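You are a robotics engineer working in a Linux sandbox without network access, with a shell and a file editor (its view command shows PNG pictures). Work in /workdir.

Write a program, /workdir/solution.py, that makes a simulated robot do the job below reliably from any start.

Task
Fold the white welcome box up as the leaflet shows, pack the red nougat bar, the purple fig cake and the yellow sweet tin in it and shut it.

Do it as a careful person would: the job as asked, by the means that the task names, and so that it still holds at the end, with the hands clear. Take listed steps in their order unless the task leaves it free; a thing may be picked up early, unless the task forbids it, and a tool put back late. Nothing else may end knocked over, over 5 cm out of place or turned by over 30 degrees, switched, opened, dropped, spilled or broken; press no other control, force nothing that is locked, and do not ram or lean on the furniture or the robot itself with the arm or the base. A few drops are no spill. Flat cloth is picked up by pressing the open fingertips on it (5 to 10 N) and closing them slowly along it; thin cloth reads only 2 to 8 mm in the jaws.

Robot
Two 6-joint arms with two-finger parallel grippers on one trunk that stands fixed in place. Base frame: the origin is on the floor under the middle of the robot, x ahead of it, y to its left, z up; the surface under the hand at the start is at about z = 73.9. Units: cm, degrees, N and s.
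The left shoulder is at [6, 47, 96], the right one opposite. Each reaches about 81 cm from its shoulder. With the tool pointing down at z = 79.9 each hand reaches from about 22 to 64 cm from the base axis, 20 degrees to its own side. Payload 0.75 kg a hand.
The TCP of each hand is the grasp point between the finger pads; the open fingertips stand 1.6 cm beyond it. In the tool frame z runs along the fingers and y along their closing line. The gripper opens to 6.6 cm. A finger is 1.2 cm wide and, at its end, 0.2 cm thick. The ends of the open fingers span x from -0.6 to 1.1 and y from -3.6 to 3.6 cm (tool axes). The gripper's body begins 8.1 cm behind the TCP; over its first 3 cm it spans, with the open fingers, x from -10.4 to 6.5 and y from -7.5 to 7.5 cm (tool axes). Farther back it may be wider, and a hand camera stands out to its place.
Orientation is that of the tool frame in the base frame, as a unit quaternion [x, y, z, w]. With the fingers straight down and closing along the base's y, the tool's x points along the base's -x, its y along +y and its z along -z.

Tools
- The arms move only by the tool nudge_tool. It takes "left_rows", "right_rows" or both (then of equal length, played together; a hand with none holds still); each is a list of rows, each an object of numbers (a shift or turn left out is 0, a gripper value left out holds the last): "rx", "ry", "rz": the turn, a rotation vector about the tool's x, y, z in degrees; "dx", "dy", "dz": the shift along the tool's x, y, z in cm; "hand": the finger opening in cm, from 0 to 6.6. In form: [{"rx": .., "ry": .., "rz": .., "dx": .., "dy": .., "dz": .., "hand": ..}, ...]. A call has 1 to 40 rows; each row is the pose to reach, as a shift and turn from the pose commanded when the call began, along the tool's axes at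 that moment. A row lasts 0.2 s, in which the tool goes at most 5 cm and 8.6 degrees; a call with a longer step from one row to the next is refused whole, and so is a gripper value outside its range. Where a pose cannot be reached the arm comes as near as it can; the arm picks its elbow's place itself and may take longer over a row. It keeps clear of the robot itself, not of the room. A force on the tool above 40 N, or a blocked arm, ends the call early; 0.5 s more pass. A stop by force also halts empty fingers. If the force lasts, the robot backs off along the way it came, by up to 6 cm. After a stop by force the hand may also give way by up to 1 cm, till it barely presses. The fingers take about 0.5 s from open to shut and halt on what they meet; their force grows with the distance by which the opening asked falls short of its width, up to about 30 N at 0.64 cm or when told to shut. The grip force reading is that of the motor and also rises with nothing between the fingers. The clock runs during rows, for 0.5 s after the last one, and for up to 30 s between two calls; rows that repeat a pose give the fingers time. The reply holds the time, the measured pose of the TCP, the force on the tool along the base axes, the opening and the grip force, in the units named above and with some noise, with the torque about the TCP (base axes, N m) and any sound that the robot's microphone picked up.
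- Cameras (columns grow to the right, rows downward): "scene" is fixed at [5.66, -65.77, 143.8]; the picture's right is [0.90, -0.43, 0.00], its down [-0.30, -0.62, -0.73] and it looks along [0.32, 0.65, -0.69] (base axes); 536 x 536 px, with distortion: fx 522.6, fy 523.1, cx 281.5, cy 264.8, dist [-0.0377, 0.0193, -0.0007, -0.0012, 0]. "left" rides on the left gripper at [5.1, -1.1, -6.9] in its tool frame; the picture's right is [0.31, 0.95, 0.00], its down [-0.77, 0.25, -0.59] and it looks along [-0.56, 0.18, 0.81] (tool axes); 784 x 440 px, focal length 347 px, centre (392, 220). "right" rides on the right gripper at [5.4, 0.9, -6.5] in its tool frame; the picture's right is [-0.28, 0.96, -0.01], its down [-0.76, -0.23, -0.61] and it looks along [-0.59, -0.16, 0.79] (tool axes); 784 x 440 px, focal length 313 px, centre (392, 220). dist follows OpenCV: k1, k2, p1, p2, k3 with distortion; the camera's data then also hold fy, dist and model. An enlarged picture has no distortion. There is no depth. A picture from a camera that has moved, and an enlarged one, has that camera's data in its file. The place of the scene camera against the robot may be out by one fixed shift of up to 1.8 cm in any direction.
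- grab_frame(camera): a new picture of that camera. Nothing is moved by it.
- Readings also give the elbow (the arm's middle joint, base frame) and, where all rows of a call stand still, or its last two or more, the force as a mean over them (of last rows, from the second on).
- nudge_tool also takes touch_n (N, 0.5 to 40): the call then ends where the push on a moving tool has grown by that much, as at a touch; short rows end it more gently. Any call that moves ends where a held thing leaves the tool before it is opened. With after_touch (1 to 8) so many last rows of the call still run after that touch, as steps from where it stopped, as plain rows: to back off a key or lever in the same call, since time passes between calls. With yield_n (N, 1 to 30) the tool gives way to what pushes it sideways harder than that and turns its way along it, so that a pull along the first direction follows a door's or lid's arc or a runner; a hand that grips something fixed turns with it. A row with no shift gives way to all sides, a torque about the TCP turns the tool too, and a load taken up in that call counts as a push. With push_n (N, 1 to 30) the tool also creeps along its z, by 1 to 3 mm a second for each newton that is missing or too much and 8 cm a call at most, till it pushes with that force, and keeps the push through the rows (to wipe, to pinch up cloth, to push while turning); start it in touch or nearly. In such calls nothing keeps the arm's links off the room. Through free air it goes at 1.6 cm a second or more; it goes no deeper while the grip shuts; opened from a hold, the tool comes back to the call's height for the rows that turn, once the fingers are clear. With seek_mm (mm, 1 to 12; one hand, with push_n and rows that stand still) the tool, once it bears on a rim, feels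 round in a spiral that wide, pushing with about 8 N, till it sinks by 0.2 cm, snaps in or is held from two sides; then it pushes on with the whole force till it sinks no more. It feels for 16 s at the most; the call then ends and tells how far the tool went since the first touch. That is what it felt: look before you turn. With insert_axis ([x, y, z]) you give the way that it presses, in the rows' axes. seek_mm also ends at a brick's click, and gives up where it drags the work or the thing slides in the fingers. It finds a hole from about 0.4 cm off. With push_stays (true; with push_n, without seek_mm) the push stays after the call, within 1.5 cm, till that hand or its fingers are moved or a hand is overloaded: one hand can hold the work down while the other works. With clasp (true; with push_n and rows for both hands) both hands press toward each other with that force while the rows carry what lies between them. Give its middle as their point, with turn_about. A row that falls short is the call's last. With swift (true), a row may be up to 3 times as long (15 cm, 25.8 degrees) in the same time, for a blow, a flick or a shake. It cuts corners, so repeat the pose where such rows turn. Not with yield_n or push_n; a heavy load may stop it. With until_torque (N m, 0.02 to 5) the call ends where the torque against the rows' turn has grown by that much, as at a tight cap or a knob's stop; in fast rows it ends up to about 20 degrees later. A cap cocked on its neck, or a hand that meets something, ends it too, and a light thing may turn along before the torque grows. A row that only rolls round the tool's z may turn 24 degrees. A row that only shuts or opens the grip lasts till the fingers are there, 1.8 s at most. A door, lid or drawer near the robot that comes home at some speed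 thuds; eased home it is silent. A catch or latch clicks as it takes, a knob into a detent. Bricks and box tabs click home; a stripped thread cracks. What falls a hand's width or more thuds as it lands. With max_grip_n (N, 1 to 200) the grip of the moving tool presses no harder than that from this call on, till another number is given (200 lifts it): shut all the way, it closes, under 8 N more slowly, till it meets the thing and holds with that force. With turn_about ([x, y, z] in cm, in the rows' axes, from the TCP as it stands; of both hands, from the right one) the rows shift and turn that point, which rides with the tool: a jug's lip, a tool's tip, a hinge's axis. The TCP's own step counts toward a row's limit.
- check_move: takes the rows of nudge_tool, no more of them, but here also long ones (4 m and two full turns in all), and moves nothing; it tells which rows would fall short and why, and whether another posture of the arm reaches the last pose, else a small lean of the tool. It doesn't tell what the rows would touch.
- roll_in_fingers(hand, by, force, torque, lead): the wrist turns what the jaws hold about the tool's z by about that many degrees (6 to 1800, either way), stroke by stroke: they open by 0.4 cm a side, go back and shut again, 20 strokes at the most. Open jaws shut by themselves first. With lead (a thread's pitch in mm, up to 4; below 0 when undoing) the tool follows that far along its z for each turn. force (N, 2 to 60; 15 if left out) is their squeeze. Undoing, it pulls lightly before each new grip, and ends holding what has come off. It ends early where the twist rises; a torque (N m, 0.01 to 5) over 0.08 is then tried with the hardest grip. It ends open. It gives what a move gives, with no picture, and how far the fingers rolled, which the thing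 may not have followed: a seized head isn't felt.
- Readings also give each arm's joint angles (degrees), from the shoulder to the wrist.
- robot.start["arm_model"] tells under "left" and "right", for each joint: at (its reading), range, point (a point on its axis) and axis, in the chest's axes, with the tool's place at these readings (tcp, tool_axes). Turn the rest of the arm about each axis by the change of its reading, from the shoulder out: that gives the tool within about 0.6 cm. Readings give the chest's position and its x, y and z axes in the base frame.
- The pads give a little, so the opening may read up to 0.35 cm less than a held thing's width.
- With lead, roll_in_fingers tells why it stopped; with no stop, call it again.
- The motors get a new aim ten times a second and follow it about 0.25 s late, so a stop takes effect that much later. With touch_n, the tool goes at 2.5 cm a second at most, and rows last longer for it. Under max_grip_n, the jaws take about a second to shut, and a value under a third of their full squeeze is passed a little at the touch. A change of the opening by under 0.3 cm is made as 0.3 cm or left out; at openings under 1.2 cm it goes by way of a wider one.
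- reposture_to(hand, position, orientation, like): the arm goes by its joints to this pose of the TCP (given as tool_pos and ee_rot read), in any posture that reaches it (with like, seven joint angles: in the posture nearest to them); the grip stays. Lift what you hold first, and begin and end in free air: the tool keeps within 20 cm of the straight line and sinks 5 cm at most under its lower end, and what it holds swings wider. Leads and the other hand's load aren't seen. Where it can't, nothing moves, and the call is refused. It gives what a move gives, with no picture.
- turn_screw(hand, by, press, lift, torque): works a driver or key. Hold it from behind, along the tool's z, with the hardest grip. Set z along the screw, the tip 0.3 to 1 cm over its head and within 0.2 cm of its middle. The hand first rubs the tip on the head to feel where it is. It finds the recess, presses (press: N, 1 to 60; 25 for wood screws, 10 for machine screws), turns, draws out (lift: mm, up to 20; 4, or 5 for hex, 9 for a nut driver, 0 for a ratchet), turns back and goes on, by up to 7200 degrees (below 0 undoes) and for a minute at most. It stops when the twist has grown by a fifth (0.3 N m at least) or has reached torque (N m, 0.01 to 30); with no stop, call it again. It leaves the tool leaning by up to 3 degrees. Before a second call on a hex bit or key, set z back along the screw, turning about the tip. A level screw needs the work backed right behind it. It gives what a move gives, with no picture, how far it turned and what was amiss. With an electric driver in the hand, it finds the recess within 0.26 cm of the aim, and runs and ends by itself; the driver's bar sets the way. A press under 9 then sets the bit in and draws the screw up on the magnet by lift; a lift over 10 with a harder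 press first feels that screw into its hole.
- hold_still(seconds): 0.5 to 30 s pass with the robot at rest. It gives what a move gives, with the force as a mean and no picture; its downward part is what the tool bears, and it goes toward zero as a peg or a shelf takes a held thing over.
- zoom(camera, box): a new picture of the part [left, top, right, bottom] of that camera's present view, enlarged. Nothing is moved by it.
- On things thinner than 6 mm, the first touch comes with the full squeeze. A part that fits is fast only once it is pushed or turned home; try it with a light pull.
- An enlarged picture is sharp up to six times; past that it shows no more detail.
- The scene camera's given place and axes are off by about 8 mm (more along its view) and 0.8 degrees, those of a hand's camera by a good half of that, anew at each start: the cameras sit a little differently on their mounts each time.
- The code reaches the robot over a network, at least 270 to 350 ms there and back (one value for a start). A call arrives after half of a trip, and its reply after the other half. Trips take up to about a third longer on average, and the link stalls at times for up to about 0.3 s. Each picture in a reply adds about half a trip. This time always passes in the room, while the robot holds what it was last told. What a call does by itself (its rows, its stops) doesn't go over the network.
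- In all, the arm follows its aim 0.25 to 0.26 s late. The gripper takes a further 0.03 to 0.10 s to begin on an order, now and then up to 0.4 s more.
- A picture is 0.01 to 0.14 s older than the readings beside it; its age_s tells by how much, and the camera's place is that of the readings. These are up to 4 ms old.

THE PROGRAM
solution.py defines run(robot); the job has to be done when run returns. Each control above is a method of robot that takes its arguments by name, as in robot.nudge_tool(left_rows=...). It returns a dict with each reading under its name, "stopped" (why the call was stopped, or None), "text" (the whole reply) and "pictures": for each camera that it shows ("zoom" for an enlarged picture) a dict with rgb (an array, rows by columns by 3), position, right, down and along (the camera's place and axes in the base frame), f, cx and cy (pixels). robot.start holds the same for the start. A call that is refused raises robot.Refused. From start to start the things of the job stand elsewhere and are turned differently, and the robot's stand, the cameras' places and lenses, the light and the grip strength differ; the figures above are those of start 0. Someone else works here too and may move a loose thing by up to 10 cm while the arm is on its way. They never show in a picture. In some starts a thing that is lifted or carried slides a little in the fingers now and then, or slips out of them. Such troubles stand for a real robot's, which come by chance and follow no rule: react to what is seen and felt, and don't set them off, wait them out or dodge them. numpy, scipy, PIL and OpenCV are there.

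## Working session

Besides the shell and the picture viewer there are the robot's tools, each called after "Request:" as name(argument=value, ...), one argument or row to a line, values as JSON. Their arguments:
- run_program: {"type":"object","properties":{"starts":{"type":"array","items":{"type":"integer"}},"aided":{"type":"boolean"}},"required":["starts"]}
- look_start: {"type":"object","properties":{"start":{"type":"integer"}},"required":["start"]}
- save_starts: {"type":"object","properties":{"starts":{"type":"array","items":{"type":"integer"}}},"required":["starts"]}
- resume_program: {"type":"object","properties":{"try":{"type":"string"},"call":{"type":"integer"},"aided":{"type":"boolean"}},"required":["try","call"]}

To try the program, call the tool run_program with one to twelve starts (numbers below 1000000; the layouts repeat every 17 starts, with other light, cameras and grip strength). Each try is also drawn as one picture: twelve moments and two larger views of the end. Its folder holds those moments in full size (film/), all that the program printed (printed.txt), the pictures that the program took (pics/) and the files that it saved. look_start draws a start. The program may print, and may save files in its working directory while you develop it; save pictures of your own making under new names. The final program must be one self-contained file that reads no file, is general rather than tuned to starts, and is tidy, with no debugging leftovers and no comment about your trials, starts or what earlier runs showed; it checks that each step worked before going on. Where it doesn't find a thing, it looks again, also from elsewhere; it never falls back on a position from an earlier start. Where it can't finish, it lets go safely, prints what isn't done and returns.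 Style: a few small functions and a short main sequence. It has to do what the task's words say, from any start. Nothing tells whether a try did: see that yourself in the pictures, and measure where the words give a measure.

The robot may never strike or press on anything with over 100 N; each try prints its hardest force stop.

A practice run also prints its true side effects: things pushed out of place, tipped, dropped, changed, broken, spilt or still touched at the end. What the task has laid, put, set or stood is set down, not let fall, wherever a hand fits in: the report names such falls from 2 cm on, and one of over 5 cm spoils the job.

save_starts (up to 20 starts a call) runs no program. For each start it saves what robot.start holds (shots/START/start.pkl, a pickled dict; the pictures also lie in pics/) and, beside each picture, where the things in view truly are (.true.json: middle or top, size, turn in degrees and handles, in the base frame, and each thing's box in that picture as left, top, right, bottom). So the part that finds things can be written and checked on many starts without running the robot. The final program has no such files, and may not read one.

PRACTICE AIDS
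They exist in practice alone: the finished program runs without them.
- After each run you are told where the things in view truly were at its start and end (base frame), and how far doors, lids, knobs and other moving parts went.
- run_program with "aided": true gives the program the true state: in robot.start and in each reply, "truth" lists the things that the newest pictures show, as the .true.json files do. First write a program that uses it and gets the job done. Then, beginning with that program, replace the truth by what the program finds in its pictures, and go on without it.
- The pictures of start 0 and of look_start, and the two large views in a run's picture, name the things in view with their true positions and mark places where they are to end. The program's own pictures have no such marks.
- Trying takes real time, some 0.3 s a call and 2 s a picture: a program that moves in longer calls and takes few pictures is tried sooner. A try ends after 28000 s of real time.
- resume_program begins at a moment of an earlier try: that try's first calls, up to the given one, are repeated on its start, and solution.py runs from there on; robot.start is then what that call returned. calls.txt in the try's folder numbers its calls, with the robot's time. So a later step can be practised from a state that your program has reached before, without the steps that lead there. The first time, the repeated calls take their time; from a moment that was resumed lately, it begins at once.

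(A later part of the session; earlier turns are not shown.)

Request:
run_program(
  starts=[204,212,213,214,215,216,217,218,219,220,221,224],
  aided=true,
)

```text
start 204: the program ran to its end; ended at 1736 s after 652 calls; force stops 0; side effects: none; picture: runs/078_start204/film.png
truly, at the start (base frame, cm): white welcome box middle [29.3, -5.9, 73.8], turned 151.0 degrees; red nougat bar middle [33.3, 34.6, 74.6], turned -46.0 degrees; white welcome box inside top [29.2, -6.1, 74.0], turned 151.0 degrees; purple fig cake middle [49.8, 8.0, 74.7], turned -93.0 degrees; yellow sweet tin middle [39.7, 20.4, 74.7], turned 60.0 degrees; white welcome box front wall middle [34.7, 3.9, 73.8], turned to -0.0 degrees (shut 90.0, open 0.0); white welcome box right side middle [19.9, -0.8, 73.8], turned to -0.0 degrees (shut 90.0, open 0.0); white welcome box wall top middle [36.1, 6.5, 73.8], turned to -0.0 degrees (shut 90.0, open 0.0); white welcome box right front ear middle [25.3, 9.1, 73.8], turned to -0.0 degrees (shut 90.0, open 0.0); white welcome box inner wall middle [37.5, 8.9, 73.8], turned to -0.0 degrees (shut 90.0, open 0.0); white welcome box left side middle [38.7, -11.1, 73.8], turned to -0.0 degrees (shut 90.0, open 0.0); white welcome box left front ear middle [44.1, -1.2, 73.8], turned to -0.0 degrees (shut 90.0, open 0.0); white welcome box back wall middle [23.9, -15.8, 73.8], turned to -0.0 degrees (shut 90.0, open 0.0); white welcome box left back ear middle [33.3, -20.9, 73.8], turned to 0.0 degrees (shut 90.0, open 0.0); white welcome box lid middle [18.7, -25.1, 73.8], turned to 0.0 degrees (shut 90.0, open 0.0); tennis ball middle [57.2, 23.2, 77.4], turned 145.0 degrees
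truly, at the end (base frame, cm): white welcome box wall top middle [36.0, 10.0, 78.9], turned to 86.0 degrees (shut 90.0, open 0.0); white welcome box front wall middle [36.0, 10.4, 76.4], turned to 89.5 degrees (shut 90.0, open 0.0); white welcome box inner wall middle [36.0, 9.7, 76.5], turned to 93.2 degrees (shut 90.0, open 0.0); white welcome box lid middle [36.2, 1.0, 78.6], turned to 94.6 degrees (shut 90.0, open 0.0); white welcome box right side middle [28.0, 1.6, 76.4], turned to 89.6 degrees (shut 90.0, open 0.0); white welcome box right lid wing middle [28.6, 1.1, 76.6], turned to 94.5 degrees (shut 90.0, open 0.0); white welcome box left lid wing middle [43.7, 1.4, 76.6], turned to 95.0 degrees (shut 90.0, open 0.0); white welcome box left side middle [44.3, 1.8, 76.4], turned to 89.7 degrees (shut 90.0, open 0.0); tennis ball middle [57.2, 23.2, 77.4], turned 145.0 degrees; blue trinket dish middle [57.2, 23.2, 74.7], turned -35.0 degrees; white welcome box back wall middle [36.3, -7.1, 76.4], turned to 87.7 degrees (shut 90.0, open 0.0); box leaflet middle [64.1, -22.2, 86.9], turned -98.0 degrees
truly, parts that move: white welcome box front wall turns from 90 (shut) to 0 (open) degrees: -0 at the start, -0.2 to 90.6 on the way, 89.5 at the end; white welcome box right side turns from 90 (shut) to 0 (open) degrees: -0 at the start, -0.1 to 138.8 on the way, 89.6 at the end; white welcome box wall top turns from 90 (shut) to 0 (open) degrees: -0 at the start, -0.1 to 97.1 on the way, 86 at the end; white welcome box right front ear turns from 90 (shut) to 0 (open) degrees: -0 at the start, -8.2 to 161.7 on the way, 89.6 at the end; white welcome box inner wall turns from 90 (shut) to 0 (open) degrees: -0 at the start, -0.1 to 99.9 on the way, 93.2 at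 the end; white welcome box left side turns from 90 (shut) to 0 (open) degrees: -0 at the start, -0.1 to 139.2 on the way, 89.7 at the end; white welcome box left front ear turns from 90 (shut) to 0 (open) degrees: -0 at the start, -9 to 156.9 on the way, 89.6 at the end; white welcome box back wall turns from 90 (shut) to 0 (open) degrees: -0 at the start, -9.4 to 90.5 on the way, 87.7 at the end

start 212: the program ran to its end; ended at 1750 s after 672 calls; force stops 0; side effects: none; picture: runs/078_start212/film.png
truly, at the start (base frame, cm): white welcome box middle [42.2, -15.2, 73.2], turned 146.0 degrees; red nougat bar middle [35.0, 7.5, 74.0], turned 68.0 degrees; white welcome box inside top [42.1, -15.3, 73.4], turned 146.0 degrees; purple fig cake middle [44.7, 17.9, 74.1], turned 172.0 degrees; yellow sweet tin middle [44.7, 10.7, 74.1], turned -64.0 degrees; white welcome box back wall middle [35.9, -24.5, 73.2], turned to -0.0 degrees (shut 90.0, open 0.0); white welcome box right side middle [33.4, -9.1, 73.2], turned to 0.0 degrees (shut 90.0, open 0.0); white welcome box right back ear middle [27.1, -18.4, 73.2], turned to 0.0 degrees (shut 90.0, open 0.0); white welcome box left side middle [51.1, -21.3, 73.2], turned to -0.0 degrees (shut 90.0, open 0.0); white welcome box left back ear middle [44.7, -30.5, 73.2], turned to 0.0 degrees (shut 90.0, open 0.0); white welcome box front wall middle [48.6, -5.9, 73.2], turned to -0.0 degrees (shut 90.0, open 0.0); white welcome box lid middle [29.8, -33.3, 73.2], turned to 0.0 degrees (shut 90.0, open 0.0); white welcome box right lid wing middle [21.7, -28.1, 73.2], turned to 0.0 degrees (shut 90.0, open 0.0); white welcome box right front ear middle [39.7, 0.1, 73.2], turned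 to -0.0 degrees (shut 90.0, open 0.0); white welcome box wall top middle [50.2, -3.5, 73.2], turned to -0.0 degrees (shut 90.0, open 0.0); white welcome box left lid wing middle [37.6, -39.0, 73.2], turned to 0.0 degrees (shut 90.0, open 0.0)
truly, at the end (base frame, cm): white welcome box wall top middle [36.2, 10.8, 78.4], turned to 86.9 degrees (shut 90.0, open 0.0); white welcome box front wall middle [36.2, 11.1, 75.8], turned to 89.4 degrees (shut 90.0, open 0.0); white welcome box inner wall middle [36.2, 10.4, 75.9], turned to 92.3 degrees (shut 90.0, open 0.0); white welcome box lid middle [36.6, 1.7, 78.0], turned to 94.6 degrees (shut 90.0, open 0.0); white welcome box right side middle [28.4, 2.1, 75.8], turned to 89.7 degrees (shut 90.0, open 0.0); white welcome box right lid wing middle [29.1, 1.7, 76.0], turned to 95.0 degrees (shut 90.0, open 0.0); white welcome box left lid wing middle [44.1, 2.3, 76.0], turned to 95.7 degrees (shut 90.0, open 0.0); white welcome box left side middle [44.7, 2.8, 75.8], turned to 89.7 degrees (shut 90.0, open 0.0); white welcome box back wall middle [36.9, -6.3, 75.8], turned to 87.7 degrees (shut 90.0, open 0.0); tennis ball middle [64.0, 20.6, 76.8], turned 125.0 degrees; blue trinket dish middle [64.0, 20.6, 74.1], turned -55.0 degrees; box leaflet middle [77.7, -19.3, 86.4], turned -96.0 degrees
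truly, parts that move: white welcome box back wall turns from 90 (shut) to 0 (open) degrees: -0 at the start, -9.3 to 90.5 on the way, 87.7 at the end; white welcome box right side turns from 90 (shut) to 0 (open) degrees: 0 at the start, 0 to 134.1 on the way, 89.7 at the end; white welcome box right back ear turns from 90 (shut) to 0 (open) degrees: 0 at the start, 0 to 157.2 on the way, 89.5 at the end; white welcome box left side turns from 90 (shut) to 0 (open) degrees: -0 at the start, -0.3 to 138.5 on the way, 89.7 at the end; white welcome box left back ear turns from 90 (shut) to 0 (open) degrees: 0 at the start, -7.6 to 162.1 on the way, 89.6 at the end; white welcome box front wall turns from 90 (shut) to 0 (open) degrees: -0 at the start, -0 to 90.6 on the way, 89.4 at the end; white welcome box lid turns from 90 (shut) to 0 (open) degrees: 0 at the start, -5.9 to 94.7 on the way, 94.6 at the end; white welcome box right lid wing turns from 90 (shut) to 0 (open) degrees: 0 at the start, 0 to 172 on the way, 95 at the end

start 213: the program ran to its end; ended at 1710 s after 656 calls; force stops 0; side effects: none; picture: runs/078_start213/film.png
truly, at the start (base frame, cm): white welcome box middle [38.2, -10.7, 73.2], turned -153.0 degrees; red nougat bar middle [28.1, 28.4, 74.0], turned -92.0 degrees; white welcome box inside top [38.3, -10.8, 73.3], turned -153.0 degrees; purple fig cake middle [33.6, 17.0, 74.0], turned -64.0 degrees; yellow sweet tin middle [55.9, 16.6, 74.0], turned 165.0 degrees; white welcome box front wall middle [33.0, -0.7, 73.2], turned to -0.0 degrees (shut 90.0, open 0.0); white welcome box wall top middle [31.7, 1.8, 73.2], turned to -0.0 degrees (shut 90.0, open 0.0); white welcome box right front ear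 middle [23.5, -5.6, 73.2], turned to -0.0 degrees (shut 90.0, open 0.0); white welcome box right side middle [28.7, -15.6, 73.2], turned to -0.0 degrees (shut 90.0, open 0.0); white welcome box inner wall middle [30.4, 4.4, 73.2], turned to -0.0 degrees (shut 90.0, open 0.0); white welcome box left front ear middle [42.5, 4.2, 73.2], turned to -0.0 degrees (shut 90.0, open 0.0); white welcome box left side middle [47.7, -5.7, 73.2], turned to -0.0 degrees (shut 90.0, open 0.0); tennis ball middle [53.4, 31.9, 76.7], turned 104.0 degrees; white welcome box back wall middle [43.4, -20.6, 73.2], turned to -0.0 degrees (shut 90.0, open 0.0); white welcome box right back ear middle [33.9, -25.5, 73.2], turned to 0.0 degrees (shut 90.0, open 0.0); blue trinket dish middle [53.4, 31.9, 74.0], turned -76.0 degrees
truly, at the end (base frame, cm): white welcome box wall top middle [35.2, 10.4, 78.3], turned to 85.3 degrees (shut 90.0, open 0.0); white welcome box front wall middle [35.2, 10.8, 75.7], turned to 89.5 degrees (shut 90.0, open 0.0); white welcome box inner wall middle [35.2, 10.1, 75.8], turned to 93.9 degrees (shut 90.0, open 0.0); white welcome box lid middle [35.5, 1.4, 77.9], turned to 94.6 degrees (shut 90.0, open 0.0); white welcome box right side middle [27.3, 1.8, 75.7], turned to 89.7 degrees (shut 90.0, open 0.0); white welcome box right lid wing middle [28.0, 1.4, 76.0], turned to 95.4 degrees (shut 90.0, open 0.0); white welcome box left lid wing middle [43.0, 1.9, 76.0], turned to 96.1 degrees (shut 90.0, open 0.0); white welcome box left side middle [43.7, 2.4, 75.7], turned to 89.7 degrees (shut 90.0, open 0.0); tennis ball middle [53.4, 31.9, 76.7], turned 104.0 degrees; blue trinket dish middle [53.4, 31.9, 74.0], turned -76.0 degrees; white welcome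 box back wall middle [35.8, -6.7, 75.7], turned to 87.7 degrees (shut 90.0, open 0.0)
truly, parts that move: white welcome box front wall turns from 90 (shut) to 0 (open) degrees: -0 at the start, -0.1 to 90.6 on the way, 89.5 at the end; white welcome box wall top turns from 90 (shut) to 0 (open) degrees: -0 at the start, -0.1 to 97 on the way, 85.3 at the end; white welcome box right front ear turns from 90 (shut) to 0 (open) degrees: -0 at the start, -1.3 to 163.2 on the way, 89.6 at the end; white welcome box right side turns from 90 (shut) to 0 (open) degrees: -0 at the start, -0 to 134.2 on the way, 89.7 at the end; white welcome box inner wall turns from 90 (shut) to 0 (open) degrees: -0 at the start, -0.1 to 106.8 on the way, 93.9 at the end; white welcome box left front ear turns from 90 (shut) to 0 (open) degrees: -0 at the start, -14.2 to 162.3 on the way, 89.6 at the end; white welcome box left side turns from 90 (shut) to 0 (open) degrees: -0 at the start, -0.1 to 141.5 on the way, 89.7 at the end; white welcome box back wall turns from 90 (shut) to 0 (open) degrees: -0 at the start, -7.8 to 90.5 on the way, 87.7 at the end

start 214: the program ran to its end; ended at 1754 s after 638 calls; force stops 0; side effects: none; picture: runs/078_start214/film.png
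truly, at the start (base frame, cm): white welcome box middle [46.7, -20.3, 73.3], turned -174.0 degrees; red nougat bar middle [31.2, 22.3, 74.1], turned 84.0 degrees; white welcome box inside top [46.7, -20.5, 73.5], turned -174.0 degrees; purple fig cake middle [36.8, 7.0, 74.2], turned 56.0 degrees; yellow sweet tin middle [47.2, 4.3, 74.2], turned 115.0 degrees; white welcome box right side middle [36.0, -21.4, 73.3], turned to -0.0 degrees (shut 90.0, open 0.0); white welcome box right front ear middle [34.9, -10.3, 73.3], turned to -0.0 degrees (shut 90.0, open 0.0); white welcome box right back ear middle [37.2, -32.6, 73.3], turned to 0.0 degrees (shut 90.0, open 0.0); white welcome box front wall middle [45.6, -9.2, 73.3], turned to -0.0 degrees (shut 90.0, open 0.0); white welcome box back wall middle [47.9, -31.5, 73.3], turned to -0.0 degrees (shut 90.0, open 0.0); white welcome box wall top middle [45.3, -6.3, 73.3], turned to -0.0 degrees (shut 90.0, open 0.0); white welcome box inner wall middle [45.0, -3.5, 73.3], turned to -0.0 degrees (shut 90.0, open 0.0); white welcome box left side middle [57.4, -19.2, 73.3], turned to -0.0 degrees (shut 90.0, open 0.0); white welcome box right lid wing middle [39.4, -43.5, 73.3], turned to 0.0 degrees (shut 90.0, open 0.0); white welcome box left front ear middle [56.2, -8.1, 73.3], turned to -0.0 degrees (shut 90.0, open 0.0); white welcome box left back ear middle [58.5, -30.4, 73.3], turned to 0.0 degrees (shut 90.0, open 0.0)
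truly, at the end (base frame, cm): white welcome box wall top middle [35.1, 10.3, 78.5], turned to 87.0 degrees (shut 90.0, open 0.0); white welcome box front wall middle [35.1, 10.6, 75.9], turned to 89.4 degrees (shut 90.0, open 0.0); white welcome box inner wall middle [35.1, 9.9, 76.0], turned to 92.2 degrees (shut 90.0, open 0.0); white welcome box lid middle [35.5, 1.2, 78.1], turned to 94.6 degrees (shut 90.0, open 0.0); white welcome box right side middle [27.3, 1.6, 75.9], turned to 90.4 degrees (shut 90.0, open 0.0); white welcome box right lid wing middle [28.0, 1.1, 76.1], turned to 95.1 degrees (shut 90.0, open 0.0); white welcome box left lid wing middle [43.0, 1.8, 76.1], turned to 96.5 degrees (shut 90.0, open 0.0); white welcome box left side middle [43.6, 2.3, 75.9], turned to 89.6 degrees (shut 90.0, open 0.0); tennis ball middle [55.6, 26.6, 76.9], turned 52.0 degrees; blue trinket dish middle [55.6, 26.6, 74.2], turned -128.0 degrees; white welcome box back wall middle [35.9, -6.8, 75.9], turned to 87.7 degrees (shut 90.0, open 0.0)
truly, parts that move: white welcome box right side turns from 90 (shut) to 0 (open) degrees: -0 at the start, -0.2 to 141.4 on the way, 90.4 at the end; white welcome box right front ear turns from 90 (shut) to 0 (open) degrees: -0 at the start, -16.3 to 163.4 on the way, 89.6 at the end; white welcome box right back ear turns from 90 (shut) to 0 (open) degrees: 0 at the start, -17.2 to 158.6 on the way, 89.5 at the end; white welcome box front wall turns from 90 (shut) to 0 (open) degrees: -0 at the start, -0.1 to 90.7 on the way, 89.4 at the end; white welcome box back wall turns from 90 (shut) to 0 (open) degrees: -0 at the start, -8.7 to 90.5 on the way, 87.7 at the end; white welcome box wall top turns from 90 (shut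) to 0 (open) degrees: -0 at the start, -0 to 97.1 on the way, 87 at the end; white welcome box inner wall turns from 90 (shut) to 0 (open) degrees: -0 at the start, -0 to 100 on the way, 92.2 at the end; white welcome box left side turns from 90 (shut) to 0 (open) degrees: -0 at the start, -0.1 to 136.6 on the way, 89.6 at the end

start 215: the program ran to its end; ended at 1533 s after 579 calls; force stops 0; side effects: none; picture: runs/078_start215/film.png
truly, at the start (base frame, cm): white welcome box middle [31.9, -5.5, 74.9], turned -180.0 degrees; red nougat bar middle [23.4, 24.8, 75.7], turned -79.0 degrees; white welcome box inside top [31.9, -5.7, 75.1], turned -180.0 degrees; purple fig cake middle [32.1, 43.4, 75.8], turned -91.0 degrees; yellow sweet tin middle [33.0, 29.5, 75.8], turned 93.0 degrees; tennis ball middle [55.2, 31.5, 78.5], turned 118.0 degrees; blue trinket dish middle [55.2, 31.5, 75.8], turned -62.0 degrees; white welcome box right side middle [21.2, -5.5, 74.9], turned to -0.0 degrees (shut 90.0, open 0.0); white welcome box front wall middle [31.9, 5.7, 74.9], turned to -0.0 degrees (shut 90.0, open 0.0); white welcome box right front ear middle [21.2, 5.7, 74.9], turned to -0.0 degrees (shut 90.0, open 0.0); white welcome box wall top middle [31.9, 8.6, 74.9], turned to -0.0 degrees (shut 90.0, open 0.0); white welcome box left side middle [42.6, -5.5, 74.9], turned to -0.0 degrees (shut 90.0, open 0.0); white welcome box back wall middle [31.9, -16.8, 74.9], turned to -0.0 degrees (shut 90.0, open 0.0); white welcome box inner wall middle [31.9, 11.4, 74.9], turned to -0.0 degrees (shut 90.0, open 0.0); white welcome box right back ear middle [21.2, -16.7, 74.9], turned to 0.0 degrees (shut 90.0, open 0.0); white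 welcome box left front ear middle [42.6, 5.7, 74.9], turned to -0.0 degrees (shut 90.0, open 0.0)
truly, at the end (base frame, cm): white welcome box wall top middle [36.6, 10.2, 80.1], turned to 88.3 degrees (shut 90.0, open 0.0); white welcome box front wall middle [36.6, 10.5, 77.5], turned to 89.4 degrees (shut 90.0, open 0.0); white welcome box inner wall middle [36.6, 9.8, 77.5], turned to 90.9 degrees (shut 90.0, open 0.0); white welcome box lid flap middle [36.7, 9.3, 77.3], turned to 85.1 degrees (shut 90.0, open 0.0); white welcome box lid middle [37.1, 1.1, 79.7], turned to 94.6 degrees (shut 90.0, open 0.0); white welcome box right side middle [28.9, 1.4, 77.5], turned to 89.6 degrees (shut 90.0, open 0.0); white welcome box right lid wing middle [29.5, 1.0, 77.7], turned to 94.9 degrees (shut 90.0, open 0.0); white welcome box left lid wing middle [44.5, 1.7, 77.7], turned to 96.5 degrees (shut 90.0, open 0.0); white welcome box left side middle [45.2, 2.2, 77.5], turned to 89.6 degrees (shut 90.0, open 0.0); tennis ball middle [55.2, 31.5, 78.5], turned 118.0 degrees; white welcome box back wall middle [37.4, -6.9, 77.5], turned to 87.7 degrees (shut 90.0, open 0.0); blue trinket dish middle [55.2, 31.5, 75.8], turned -62.0 degrees; box leaflet middle [68.8, -12.6, 88.1], turned -78.0 degrees
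truly, parts that move: white welcome box right side turns from 90 (shut) to 0 (open) degrees: -0 at the start, -0 to 138.7 on the way, 89.6 at the end; white welcome box front wall turns from 90 (shut) to 0 (open) degrees: -0 at the start, -0 to 90.9 on the way, 89.4 at the end; white welcome box right front ear turns from 90 (shut) to 0 (open) degrees: -0 at the start, -9.6 to 159.5 on the way, 89.6 at the end; white welcome box wall top turns from 90 (shut) to 0 (open) degrees: -0 at the start, -0.1 to 96.8 on the way, 88.3 at the end; white welcome box left side turns from 90 (shut) to 0 (open) degrees: -0 at the start, -0.2 to 136.5 on the way, 89.6 at the end; white welcome box back wall turns from 90 (shut) to 0 (open) degrees: -0 at the start, -9.7 to 90.5 on the way, 87.7 at the end; white welcome box inner wall turns from 90 (shut) to 0 (open) degrees: -0 at the start, -0 to 102 on the way, 90.9 at the end; white welcome box right back ear turns from 90 (shut) to 0 (open) degrees: 0 at the start, -12 to 158.7 on the way, 89.5 at the end

start 216: the program ran to its end; ended at 1697 s after 633 calls; force stops 1, the hardest at 40 N; side effects: none; picture: runs/078_start216/film.png
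truly, at the start (base frame, cm): white welcome box middle [32.3, -22.4, 73.3], turned -161.0 degrees; red nougat bar middle [23.7, 2.5, 74.1], turned 150.0 degrees; white welcome box inside top [32.3, -22.6, 73.5], turned -161.0 degrees; purple fig cake middle [34.0, 11.5, 74.2], turned 117.0 degrees; yellow sweet tin middle [47.8, -2.0, 74.2], turned -72.0 degrees; white welcome box left front ear middle [38.7, -8.3, 73.3], turned to -0.0 degrees (shut 90.0, open 0.0); white welcome box inner wall middle [26.8, -6.4, 73.3], turned to -0.0 degrees (shut 90.0, open 0.0); white welcome box wall top middle [27.7, -9.1, 73.3], turned to -0.0 degrees (shut 90.0, open 0.0); white welcome box front wall middle [28.6, -11.8, 73.3], turned to -0.0 degrees (shut 90.0, open 0.0); tennis ball middle [49.9, 16.0, 76.9], turned 43.0 degrees; box leaflet middle [63.9, -41.5, 86.4], turned -84.0 degrees; blue trinket dish middle [49.9, 16.0, 74.2], turned -137.0 degrees; white welcome box left back ear middle [46.1, -29.5, 73.3], turned to 0.0 degrees (shut 90.0, open 0.0); white welcome box back wall middle [36.0, -33.1, 73.3], turned to -0.0 degrees (shut 90.0, open 0.0); white welcome box left side middle [42.4, -18.9, 73.3], turned to -0.0 degrees (shut 90.0, open 0.0); white welcome box left lid wing middle [48.7, -40.3, 73.3], turned to 0.0 degrees (shut 90.0, open 0.0)
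truly, at the end (base frame, cm): white welcome box wall top middle [35.5, 9.8, 78.5], turned to 84.7 degrees (shut 90.0, open 0.0); white welcome box front wall middle [35.5, 10.1, 75.9], turned to 89.5 degrees (shut 90.0, open 0.0); white welcome box inner wall middle [35.5, 9.4, 76.0], turned to 94.5 degrees (shut 90.0, open 0.0); white welcome box lid middle [35.7, 0.7, 78.1], turned to 94.6 degrees (shut 90.0, open 0.0); tennis ball middle [49.9, 16.0, 76.9], turned 43.0 degrees; white welcome box right side middle [27.6, 1.2, 75.9], turned to 89.6 degrees (shut 90.0, open 0.0); white welcome box right lid wing middle [28.2, 0.8, 76.1], turned to 95.1 degrees (shut 90.0, open 0.0); blue trinket dish middle [49.9, 16.0, 74.2], turned -137.0 degrees; white welcome box left lid wing middle [43.2, 1.2, 76.1], turned to 95.7 degrees (shut 90.0, open 0.0); white welcome box left side middle [43.9, 1.7, 75.9], turned to 89.7 degrees (shut 90.0, open 0.0); box leaflet middle [63.9, -41.5, 86.4], turned -84.0 degrees; white welcome box back wall middle [36.0, -7.3, 75.9], turned to 87.7 degrees (shut 90.0, open 0.0)
truly, parts that move: white welcome box left front ear turns from 90 (shut) to 0 (open) degrees: -0 at the start, -15.4 to 163 on the way, 89.6 at the end; white welcome box inner wall turns from 90 (shut) to 0 (open) degrees: -0 at the start, -0 to 109.3 on the way, 94.5 at the end; white welcome box wall top turns from 90 (shut) to 0 (open) degrees: -0 at the start, -0 to 97 on the way, 84.7 at the end; white welcome box front wall turns from 90 (shut) to 0 (open) degrees: -0 at the start, -0.5 to 90.6 on the way, 89.5 at the end; white welcome box left back ear turns from 90 (shut) to 0 (open) degrees: 0 at the start, -17 to 161 on the way, 89.6 at the end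; white welcome box back wall turns from 90 (shut) to 0 (open) degrees: -0 at the start, -9.5 to 90.5 on the way, 87.7 at the end; white welcome box left side turns from 90 (shut) to 0 (open) degrees: -0 at the start, -0.2 to 142.4 on the way, 89.7 at the end; white welcome box left lid wing turns from 90 (shut) to 0 (open) degrees: 0 at the start, 0 to 172 on the way, 95.7 at the end

start 217: the program ran to its end; ended at 1688 s after 617 calls; force stops 0; side effects: none; picture: runs/078_start217/film.png
truly, at the start (base frame, cm): white welcome box middle [35.5, -1.2, 75.1], turned 162.0 degrees; red nougat bar middle [27.0, 32.7, 75.9], turned -117.0 degrees; white welcome box inside top [35.5, -1.4, 75.2], turned 162.0 degrees; purple fig cake middle [40.6, 32.0, 75.9], turned 62.0 degrees; yellow sweet tin middle [41.3, 21.5, 75.9], turned -151.0 degrees; white welcome box back wall middle [32.1, -11.9, 75.1], turned to -0.0 degrees (shut 90.0, open 0.0); white welcome box left side middle [45.7, -4.5, 75.1], turned to -0.0 degrees (shut 90.0, open 0.0); white welcome box right side middle [25.3, 2.0, 75.1], turned to -0.0 degrees (shut 90.0, open 0.0); white welcome box front wall middle [39.0, 9.4, 75.1], turned to -0.0 degrees (shut 90.0, open 0.0); white welcome box left back ear middle [42.3, -15.2, 75.1], turned to 0.0 degrees (shut 90.0, open 0.0); white welcome box right back ear middle [21.9, -8.6, 75.1], turned to 0.0 degrees (shut 90.0, open 0.0); white welcome box wall top middle [39.9, 12.2, 75.1], turned to -0.0 degrees (shut 90.0, open 0.0); white welcome box left front ear middle [49.2, 6.2, 75.1], turned to -0.0 degrees (shut 90.0, open 0.0); white welcome box right front ear middle [28.8, 12.7, 75.1], turned to -0.0 degrees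 (shut 90.0, open 0.0); white welcome box inner wall middle [40.7, 14.9, 75.1], turned to -0.0 degrees (shut 90.0, open 0.0); white welcome box lid middle [28.8, -22.1, 75.1], turned to 0.0 degrees (shut 90.0, open 0.0)
truly, at the end (base frame, cm): white welcome box middle [36.4, 1.8, 75.1], turned -179.0 degrees; white welcome box wall top middle [36.2, 10.1, 80.2], turned to 86.6 degrees (shut 90.0, open 0.0); white welcome box front wall middle [36.2, 10.5, 77.6], turned to 89.4 degrees (shut 90.0, open 0.0); white welcome box inner wall middle [36.2, 9.7, 77.7], turned to 92.6 degrees (shut 90.0, open 0.0); white welcome box lid middle [36.4, 1.1, 79.8], turned to 94.6 degrees (shut 90.0, open 0.0); white welcome box right side middle [28.3, 1.6, 77.6], turned to 89.7 degrees (shut 90.0, open 0.0); white welcome box right lid wing middle [28.9, 1.1, 77.9], turned to 95.9 degrees (shut 90.0, open 0.0); box leaflet middle [59.6, -24.6, 88.2], turned -90.0 degrees; white welcome box left lid wing middle [43.9, 1.5, 77.9], turned to 95.9 degrees (shut 90.0, open 0.0); white welcome box left side middle [44.6, 2.0, 77.6], turned to 89.6 degrees (shut 90.0, open 0.0); white welcome box back wall middle [36.6, -7.0, 77.6], turned to 87.7 degrees (shut 90.0, open 0.0); tennis ball middle [60.7, 6.3, 78.6], turned 91.0 degrees; blue trinket dish middle [60.7, 6.3, 75.9], turned -89.0 degrees
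truly, parts that move: white welcome box back wall turns from 90 (shut) to 0 (open) degrees: -0 at the start, -8.4 to 90.5 on the way, 87.7 at the end; white welcome box left side turns from 90 (shut) to 0 (open) degrees: -0 at the start, -0.2 to 137 on the way, 89.6 at the end; white welcome box right side turns from 90 (shut) to 0 (open) degrees: -0 at the start, -0 to 143.6 on the way, 89.7 at the end; white welcome box front wall turns from 90 (shut) to 0 (open) degrees: -0 at the start, -0 to 90.6 on the way, 89.4 at the end; white welcome box left back ear turns from 90 (shut) to 0 (open) degrees: 0 at the start, -5.6 to 160.5 on the way, 89.5 at the end; white welcome box right back ear turns from 90 (shut) to 0 (open) degrees: 0 at the start, -20.9 to 150.1 on the way, 89.5 at the end; white welcome box wall top turns from 90 (shut) to 0 (open) degrees: -0 at the start, -0.1 to 97.4 on the way, 86.6 at the end; white welcome box left front ear turns from 90 (shut) to 0 (open) degrees: -0 at the start, -4.9 to 154 on the way, 89.6 at the end

start 218: the program ran to its end; ended at 1565 s after 591 calls; force stops 0; side effects: none; picture: runs/078_start218/film.png
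truly, at the start (base frame, cm): white welcome box middle [41.1, -13.3, 73.6], turned 177.0 degrees; red nougat bar middle [31.3, 13.0, 74.4], turned -54.0 degrees; white welcome box inside top [41.1, -13.5, 73.7], turned 177.0 degrees; purple fig cake middle [41.3, 27.5, 74.4], turned -84.0 degrees; yellow sweet tin middle [38.0, 14.3, 74.4], turned -48.0 degrees; white welcome box right front ear middle [31.0, -1.6, 73.6], turned to -0.0 degrees (shut 90.0, open 0.0); white welcome box right side middle [30.4, -12.8, 73.6], turned to -0.0 degrees (shut 90.0, open 0.0); white welcome box front wall middle [41.7, -2.1, 73.6], turned to -0.0 degrees (shut 90.0, open 0.0); white welcome box wall top middle [41.9, 0.8, 73.6], turned to -0.0 degrees (shut 90.0, open 0.0); white welcome box inner wall middle [42.0, 3.6, 73.6], turned to -0.0 degrees (shut 90.0, open 0.0); tennis ball middle [58.7, 14.5, 77.1], turned 79.0 degrees; white welcome box left front ear middle [52.4, -2.6, 73.6], turned to -0.0 degrees (shut 90.0, open 0.0); white welcome box right back ear middle [29.9, -23.9, 73.6], turned to 0.0 degrees (shut 90.0, open 0.0); white welcome box left side middle [51.8, -13.9, 73.6], turned to -0.0 degrees (shut 90.0, open 0.0); white welcome box back wall middle [40.6, -24.5, 73.6], turned to -0.0 degrees (shut 90.0, open 0.0); blue trinket dish middle [58.7, 14.5, 74.4], turned -101.0 degrees
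truly, at the end (base frame, cm): white welcome box wall top middle [35.8, 10.1, 78.7], turned to 86.6 degrees (shut 90.0, open 0.0); white welcome box front wall middle [35.8, 10.4, 76.1], turned to 89.4 degrees (shut 90.0, open 0.0); white welcome box inner wall middle [35.8, 9.7, 76.2], turned to 92.6 degrees (shut 90.0, open 0.0); white welcome box lid middle [36.1, 1.1, 78.3], turned to 94.6 degrees (shut 90.0, open 0.0); white welcome box right side middle [27.9, 1.5, 76.1], turned to 89.6 degrees (shut 90.0, open 0.0); white welcome box right lid wing middle [28.6, 1.1, 76.4], turned to 95.9 degrees (shut 90.0, open 0.0); white welcome box left lid wing middle [43.5, 1.5, 76.4], turned to 96.6 degrees (shut 90.0, open 0.0); white welcome box left side middle [44.2, 2.0, 76.1], turned to 89.7 degrees (shut 90.0, open 0.0); tennis ball middle [58.7, 14.5, 77.1], turned 79.0 degrees; white welcome box back wall middle [36.3, -7.0, 76.1], turned to 87.7 degrees (shut 90.0, open 0.0); blue trinket dish middle [58.7, 14.5, 74.4], turned -101.0 degrees
truly, parts that move: white welcome box right front ear turns from 90 (shut) to 0 (open) degrees: -0 at the start, -4.1 to 155.4 on the way, 89.6 at the end; white welcome box right side turns from 90 (shut) to 0 (open) degrees: -0 at the start, -0.2 to 137.2 on the way, 89.6 at the end; white welcome box front wall turns from 90 (shut) to 0 (open) degrees: -0 at the start, -0.1 to 90.6 on the way, 89.4 at the end; white welcome box wall top turns from 90 (shut) to 0 (open) degrees: -0 at the start, -0 to 97.2 on the way, 86.6 at the end; white welcome box inner wall turns from 90 (shut) to 0 (open) degrees: -0 at the start, -0 to 108.8 on the way, 92.6 at the end; white welcome box left front ear turns from 90 (shut)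 to 0 (open) degrees: -0 at the start, -8.9 to 160.7 on the way, 89.6 at the end; white welcome box right back ear turns from 90 (shut) to 0 (open) degrees: 0 at the start, -4.2 to 159.2 on the way, 89.5 at the end; white welcome box left side turns from 90 (shut) to 0 (open) degrees: -0 at the start, -0.5 to 141 on the way, 89.7 at the end

start 219: the program ran to its end; ended at 1755 s after 650 calls; force stops 0; side effects: none; picture: runs/078_start219/film.png
truly, at the start (base frame, cm): white welcome box middle [37.6, -12.6, 74.5], turned 165.0 degrees; red nougat bar middle [30.0, 9.7, 75.3], turned -117.0 degrees; white welcome box inside top [37.5, -12.8, 74.7], turned 165.0 degrees; purple fig cake middle [37.6, 25.2, 75.4], turned 17.0 degrees; yellow sweet tin middle [42.6, 13.5, 75.4], turned -154.0 degrees; white welcome box right side middle [27.2, -9.9, 74.5], turned to -0.0 degrees (shut 90.0, open 0.0); white welcome box back wall middle [34.7, -23.5, 74.5], turned to 0.0 degrees (shut 90.0, open 0.0); white welcome box right back ear middle [24.4, -20.7, 74.5], turned to 0.0 degrees (shut 90.0, open 0.0); white welcome box right front ear middle [30.1, 1.0, 74.5], turned to -0.0 degrees (shut 90.0, open 0.0); white welcome box inner wall middle [41.9, 3.8, 74.5], turned to 0.0 degrees (shut 90.0, open 0.0); white welcome box front wall middle [40.5, -1.8, 74.5], turned to -0.0 degrees (shut 90.0, open 0.0); white welcome box left side middle [47.9, -15.4, 74.5], turned to -0.0 degrees (shut 90.0, open 0.0); white welcome box wall top middle [41.2, 1.0, 74.5], turned to -0.0 degrees (shut 90.0, open 0.0); white welcome box left back ear middle [45.1, -26.2, 74.5], turned to 0.0 degrees (shut 90.0, open 0.0); white welcome box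 lid middle [32.0, -33.8, 74.5], turned to 0.0 degrees (shut 90.0, open 0.0); white welcome box right lid wing middle [22.5, -31.7, 74.5], turned to 0.0 degrees (shut 90.0, open 0.0)
truly, at the end (base frame, cm): white welcome box wall top middle [36.8, 10.6, 79.7], turned to 86.4 degrees (shut 90.0, open 0.0); white welcome box front wall middle [36.8, 11.0, 77.1], turned to 89.4 degrees (shut 90.0, open 0.0); white welcome box inner wall middle [36.8, 10.2, 77.2], turned to 92.8 degrees (shut 90.0, open 0.0); white welcome box lid middle [36.9, 1.6, 79.3], turned to 94.6 degrees (shut 90.0, open 0.0); white welcome box right side middle [28.8, 2.1, 77.1], turned to 89.6 degrees (shut 90.0, open 0.0); white welcome box right lid wing middle [29.4, 1.7, 77.3], turned to 94.9 degrees (shut 90.0, open 0.0); white welcome box left side middle [45.1, 2.4, 77.1], turned to 89.7 degrees (shut 90.0, open 0.0); tennis ball middle [57.1, 21.0, 78.1], turned 131.0 degrees; blue trinket dish middle [57.1, 21.0, 75.4], turned -49.0 degrees; white welcome box back wall middle [37.1, -6.5, 77.1], turned to 87.7 degrees (shut 90.0, open 0.0); box leaflet middle [67.3, -30.9, 87.6], turned -105.0 degrees
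truly, parts that move: white welcome box right side turns from 90 (shut) to 0 (open) degrees: -0 at the start, -0.1 to 135.2 on the way, 89.6 at the end; white welcome box back wall turns from 90 (shut) to 0 (open) degrees: 0 at the start, -9.9 to 90.5 on the way, 87.7 at the end; white welcome box right back ear turns from 90 (shut) to 0 (open) degrees: 0 at the start, -1.4 to 157.7 on the way, 89.5 at the end; white welcome box right front ear turns from 90 (shut) to 0 (open) degrees: -0 at the start, -1.7 to 162 on the way, 89.6 at the end; white welcome box inner wall turns from 90 (shut) to 0 (open) degrees: 0 at the start, 0 to 100.1 on the way, 92.8 at the end; white welcome box front wall turns from 90 (shut) to 0 (open) degrees: -0 at the start, -0 to 90.6 on the way, 89.4 at the end; white welcome box left side turns from 90 (shut) to 0 (open) degrees: -0 at the start, -0.2 to 140.8 on the way, 89.7 at the end; white welcome box wall top turns from 90 (shut) to 0 (open) degrees: -0 at the start, -0 to 97.3 on the way, 86.4 at the end

start 220: the program ran to its end; ended at 1724 s after 649 calls; force stops 1, the hardest at 40 N; side effects: none; picture: runs/078_start220/film.png
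truly, at the start (base frame, cm): white welcome box middle [31.9, -10.8, 73.8], turned -179.0 degrees; red nougat bar middle [56.6, 4.9, 74.6], turned 102.0 degrees; white welcome box inside top [31.9, -11.0, 73.9], turned -179.0 degrees; purple fig cake middle [45.5, 15.8, 74.6], turned 77.0 degrees; yellow sweet tin middle [33.0, 29.1, 74.6], turned -43.0 degrees; white welcome box left side middle [42.6, -10.7, 73.8], turned to -0.0 degrees (shut 90.0, open 0.0); white welcome box back wall middle [32.1, -22.1, 73.8], turned to -0.0 degrees (shut 90.0, open 0.0); white welcome box front wall middle [31.8, 0.4, 73.8], turned to -0.0 degrees (shut 90.0, open 0.0); white welcome box right side middle [21.2, -11.0, 73.8], turned to -0.0 degrees (shut 90.0, open 0.0); white welcome box left back ear middle [42.8, -21.9, 73.8], turned to 0.0 degrees (shut 90.0, open 0.0); white welcome box wall top middle [31.7, 3.3, 73.8], turned to -0.0 degrees (shut 90.0, open 0.0); white welcome box left front ear middle [42.5, 0.5, 73.8], turned to -0.0 degrees (shut 90.0, open 0.0); white welcome box right back ear middle [21.4, -22.2, 73.8], turned to 0.0 degrees (shut 90.0, open 0.0); white welcome box right front ear middle [21.1, 0.3, 73.8], turned to -0.0 degrees (shut 90.0, open 0.0); white welcome box inner wall middle [31.7, 6.1, 73.8], turned to -0.0 degrees (shut 90.0, open 0.0); white welcome box lid middle [32.2, -32.8, 73.8], turned to 0.0 degrees (shut 90.0, open 0.0)
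truly, at the end (base frame, cm): white welcome box middle [36.2, 1.7, 73.8], turned -177.0 degrees; white welcome box wall top middle [35.8, 10.1, 78.9], turned to 87.0 degrees (shut 90.0, open 0.0); white welcome box front wall middle [35.8, 10.4, 76.3], turned to 89.4 degrees (shut 90.0, open 0.0); white welcome box inner wall middle [35.8, 9.7, 76.4], turned to 92.2 degrees (shut 90.0, open 0.0); white welcome box lid middle [36.2, 1.0, 78.5], turned to 94.6 degrees (shut 90.0, open 0.0); white welcome box right side middle [28.0, 1.4, 76.3], turned to 89.9 degrees (shut 90.0, open 0.0); white welcome box right lid wing middle [28.7, 0.9, 76.6], turned to 94.7 degrees (shut 90.0, open 0.0); white welcome box left lid wing middle [43.7, 1.6, 76.6], turned to 96.0 degrees (shut 90.0, open 0.0); white welcome box left side middle [44.3, 2.1, 76.3], turned to 89.7 degrees (shut 90.0, open 0.0); white welcome box back wall middle [36.6, -7.0, 76.3], turned to 87.7 degrees (shut 90.0, open 0.0); box leaflet middle [67.9, -23.4, 86.9], turned -92.0 degrees; tennis ball middle [66.1, 17.3, 77.3], turned 153.0 degrees; blue trinket dish middle [66.1, 17.3, 74.6], turned -27.0 degrees
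truly, parts that move: white welcome box left side turns from 90 (shut) to 0 (open) degrees: -0 at the start, -0 to 139.3 on the way, 89.7 at the end; white welcome box back wall turns from 90 (shut) to 0 (open) degrees: -0 at the start, -9.8 to 90.5 on the way, 87.7 at the end; white welcome box front wall turns from 90 (shut) to 0 (open) degrees: -0 at the start, -0 to 90.6 on the way, 89.4 at the end; white welcome box right side turns from 90 (shut) to 0 (open) degrees: -0 at the start, -0.1 to 126.9 on the way, 89.9 at the end; white welcome box left back ear turns from 90 (shut) to 0 (open) degrees: 0 at the start, -10.2 to 156.5 on the way, 89.5 at the end; white welcome box wall top turns from 90 (shut) to 0 (open) degrees: -0 at the start, -0 to 97.1 on the way, 87 at the end; white welcome box left front ear turns from 90 (shut) to 0 (open) degrees: -0 at the start, -9.3 to 161.9 on the way, 89.6 at the end; white welcome box right back ear turns from 90 (shut) to 0 (open) degrees: 0 at the start, 0 to 161.6 on the way, 89.5 at the end

start 221: the program ran to its end; ended at 1765 s after 643 calls; force stops 0; side effects: none; picture: runs/078_start221/film.png
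truly, at the start (base frame, cm): white welcome box middle [29.3, -5.9, 74.8], turned 151.0 degrees; red nougat bar middle [33.3, 34.6, 75.6], turned -46.0 degrees; purple fig cake middle [49.8, 8.0, 75.6], turned -93.0 degrees; yellow sweet tin middle [39.7, 20.4, 75.6], turned 60.0 degrees; white welcome box left side middle [38.7, -11.1, 74.8], turned to -0.0 degrees (shut 90.0, open 0.0); white welcome box front wall middle [34.7, 3.9, 74.8], turned to -0.0 degrees (shut 90.0, open 0.0); white welcome box left front ear middle [44.1, -1.2, 74.8], turned to -0.0 degrees (shut 90.0, open 0.0); white welcome box wall top middle [36.1, 6.5, 74.8], turned to -0.0 degrees (shut 90.0, open 0.0); white welcome box back wall middle [23.9, -15.8, 74.8], turned to -0.0 degrees (shut 90.0, open 0.0); white welcome box left back ear middle [33.3, -20.9, 74.8], turned to 0.0 degrees (shut 90.0, open 0.0); white welcome box right side middle [19.9, -0.8, 74.8], turned to -0.0 degrees (shut 90.0, open 0.0); white welcome box inner wall middle [37.5, 8.9, 74.8], turned to -0.0 degrees (shut 90.0, open 0.0); white welcome box right front ear middle [25.3, 9.1, 74.8], turned to -0.0 degrees (shut 90.0, open 0.0); white welcome box lid middle [18.7, -25.1, 74.8], turned to 0.0 degrees (shut 90.0, open 0.0); white welcome box left lid wing middle [27.1, -30.1, 74.8], turned to 0.0 degrees (shut 90.0, open 0.0); tennis ball middle [57.2, 23.2, 78.3], turned 145.0 degrees
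truly, at the end (base frame, cm): white welcome box wall top middle [36.2, 9.6, 79.9], turned to 84.7 degrees (shut 90.0, open 0.0); white welcome box front wall middle [36.2, 9.9, 77.4], turned to 89.5 degrees (shut 90.0, open 0.0); white welcome box inner wall middle [36.2, 9.2, 77.4], turned to 94.5 degrees (shut 90.0, open 0.0); white welcome box lid middle [36.5, 0.5, 79.6], turned to 94.6 degrees (shut 90.0, open 0.0); white welcome box right side middle [28.4, 1.0, 77.4], turned to 90.6 degrees (shut 90.0, open 0.0); white welcome box right lid wing middle [29.0, 0.5, 77.6], turned to 95.7 degrees (shut 90.0, open 0.0); white welcome box left lid wing middle [43.9, 1.0, 77.6], turned to 97.1 degrees (shut 90.0, open 0.0); white welcome box left side middle [44.6, 1.5, 77.4], turned to 89.7 degrees (shut 90.0, open 0.0); tennis ball middle [57.2, 23.2, 78.3], turned 145.0 degrees; blue trinket dish middle [57.2, 23.2, 75.6], turned -35.0 degrees; white welcome box back wall middle [36.7, -7.5, 77.4], turned to 87.7 degrees (shut 90.0, open 0.0); box leaflet middle [64.1, -22.2, 87.9], turned -98.0 degrees
truly, parts that move: white welcome box left side turns from 90 (shut) to 0 (open) degrees: -0 at the start, -0.1 to 142.1 on the way, 89.7 at the end; white welcome box front wall turns from 90 (shut) to 0 (open) degrees: -0 at the start, -0.2 to 90.5 on the way, 89.5 at the end; white welcome box left front ear turns from 90 (shut) to 0 (open) degrees: -0 at the start, -15.3 to 160.4 on the way, 89.6 at the end; white welcome box wall top turns from 90 (shut) to 0 (open) degrees: -0 at the start, -0.1 to 97.5 on the way, 84.7 at the end; white welcome box back wall turns from 90 (shut) to 0 (open) degrees: -0 at the start, -9 to 90.5 on the way, 87.7 at the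 end; white welcome box left back ear turns from 90 (shut) to 0 (open) degrees: 0 at the start, -17.2 to 160.4 on the way, 89.5 at the end; white welcome box right side turns from 90 (shut) to 0 (open) degrees: -0 at the start, -0 to 137.2 on the way, 90.6 at the end; white welcome box inner wall turns from 90 (shut) to 0 (open) degrees: -0 at the start, -0 to 109.1 on the way, 94.5 at the end

start 224: the program ran to its end; ended at 1708 s after 638 calls; force stops 0; side effects: none; picture: runs/078_start224/film.png
truly, at the start (base frame, cm): white welcome box middle [31.2, -18.4, 73.5], turned 170.0 degrees; red nougat bar middle [22.5, 12.9, 74.3], turned 67.0 degrees; white welcome box inside top [31.2, -18.6, 73.6], turned 170.0 degrees; purple fig cake middle [37.6, 10.1, 74.3], turned 109.0 degrees; yellow sweet tin middle [40.5, 21.8, 74.3], turned 32.0 degrees; tennis ball middle [50.6, 12.6, 77.0], turned 104.0 degrees; blue trinket dish middle [50.6, 12.6, 74.3], turned -76.0 degrees; white welcome box inner wall middle [34.2, -1.7, 73.5], turned to -0.0 degrees (shut 90.0, open 0.0); white welcome box front wall middle [33.2, -7.4, 73.5], turned to -0.0 degrees (shut 90.0, open 0.0); white welcome box wall top middle [33.7, -4.5, 73.5], turned to -0.0 degrees (shut 90.0, open 0.0); white welcome box right side middle [20.6, -16.5, 73.5], turned to -0.0 degrees (shut 90.0, open 0.0); white welcome box left side middle [41.7, -20.3, 73.5], turned to -0.0 degrees (shut 90.0, open 0.0); white welcome box right front ear middle [22.7, -5.4, 73.5], turned to -0.0 degrees (shut 90.0, open 0.0); white welcome box left front ear middle [43.7, -9.3, 73.5], turned to -0.0 degrees (shut 90.0, open 0.0); white welcome box back wall middle [29.2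, -29.4, 73.5], turned to -0.0 degrees (shut 90.0, open 0.0); white welcome box left back ear middle [39.7, -31.3, 73.5], turned to 0.0 degrees (shut 90.0, open 0.0)
truly, at the end (base frame, cm): white welcome box middle [36.4, 1.9, 73.5], turned -179.0 degrees; white welcome box wall top middle [36.3, 10.3, 78.6], turned to 83.3 degrees (shut 90.0, open 0.0); white welcome box front wall middle [36.3, 10.6, 76.1], turned to 89.5 degrees (shut 90.0, open 0.0); white welcome box inner wall middle [36.3, 9.9, 76.2], turned to 95.9 degrees (shut 90.0, open 0.0); white welcome box lid flap middle [36.3, 9.4, 75.8], turned to 85.2 degrees (shut 90.0, open 0.0); white welcome box lid middle [36.4, 1.2, 78.3], turned to 94.6 degrees (shut 90.0, open 0.0); white welcome box right side middle [28.3, 1.8, 76.1], turned to 90.2 degrees (shut 90.0, open 0.0); white welcome box right lid wing middle [29.1, 1.4, 76.3], turned to 99.5 degrees (shut 90.0, open 0.0); box leaflet middle [59.2, -30.4, 86.6], turned -93.0 degrees; tennis ball middle [50.6, 12.6, 77.0], turned 104.0 degrees; white welcome box left side middle [44.6, 2.1, 76.1], turned to 89.6 degrees (shut 90.0, open 0.0); blue trinket dish middle [50.6, 12.6, 74.3], turned -76.0 degrees; white welcome box back wall middle [36.6, -6.8, 76.1], turned to 87.7 degrees (shut 90.0, open 0.0)
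truly, parts that move: white welcome box inner wall turns from 90 (shut) to 0 (open) degrees: -0 at the start, -0 to 109 on the way, 95.9 at the end; white welcome box front wall turns from 90 (shut) to 0 (open) degrees: -0 at the start, -0 to 90.5 on the way, 89.5 at the end; white welcome box wall top turns from 90 (shut) to 0 (open) degrees: -0 at the start, -0.1 to 97.3 on the way, 83.3 at the end; white welcome box right side turns from 90 (shut) to 0 (open) degrees: -0 at the start, -0.1 to 142.1 on the way, 90.2 at the end; white welcome box left side turns from 90 (shut) to 0 (open) degrees: -0 at the start, -0 to 141 on the way, 89.6 at the end; white welcome box right front ear turns from 90 (shut) to 0 (open) degrees: -0 at the start, -15.4 to 157.1 on the way, 89.6 at the end; white welcome box left front ear turns from 90 (shut) to 0 (open) degrees: -0 at the start, -12.4 to 157.3 on the way, 89.6 at the end; white welcome box back wall turns from 90 (shut) to 0 (open) degrees: -0 at the start, -8.7 to 90.5 on the way, 87.7 at the end
```

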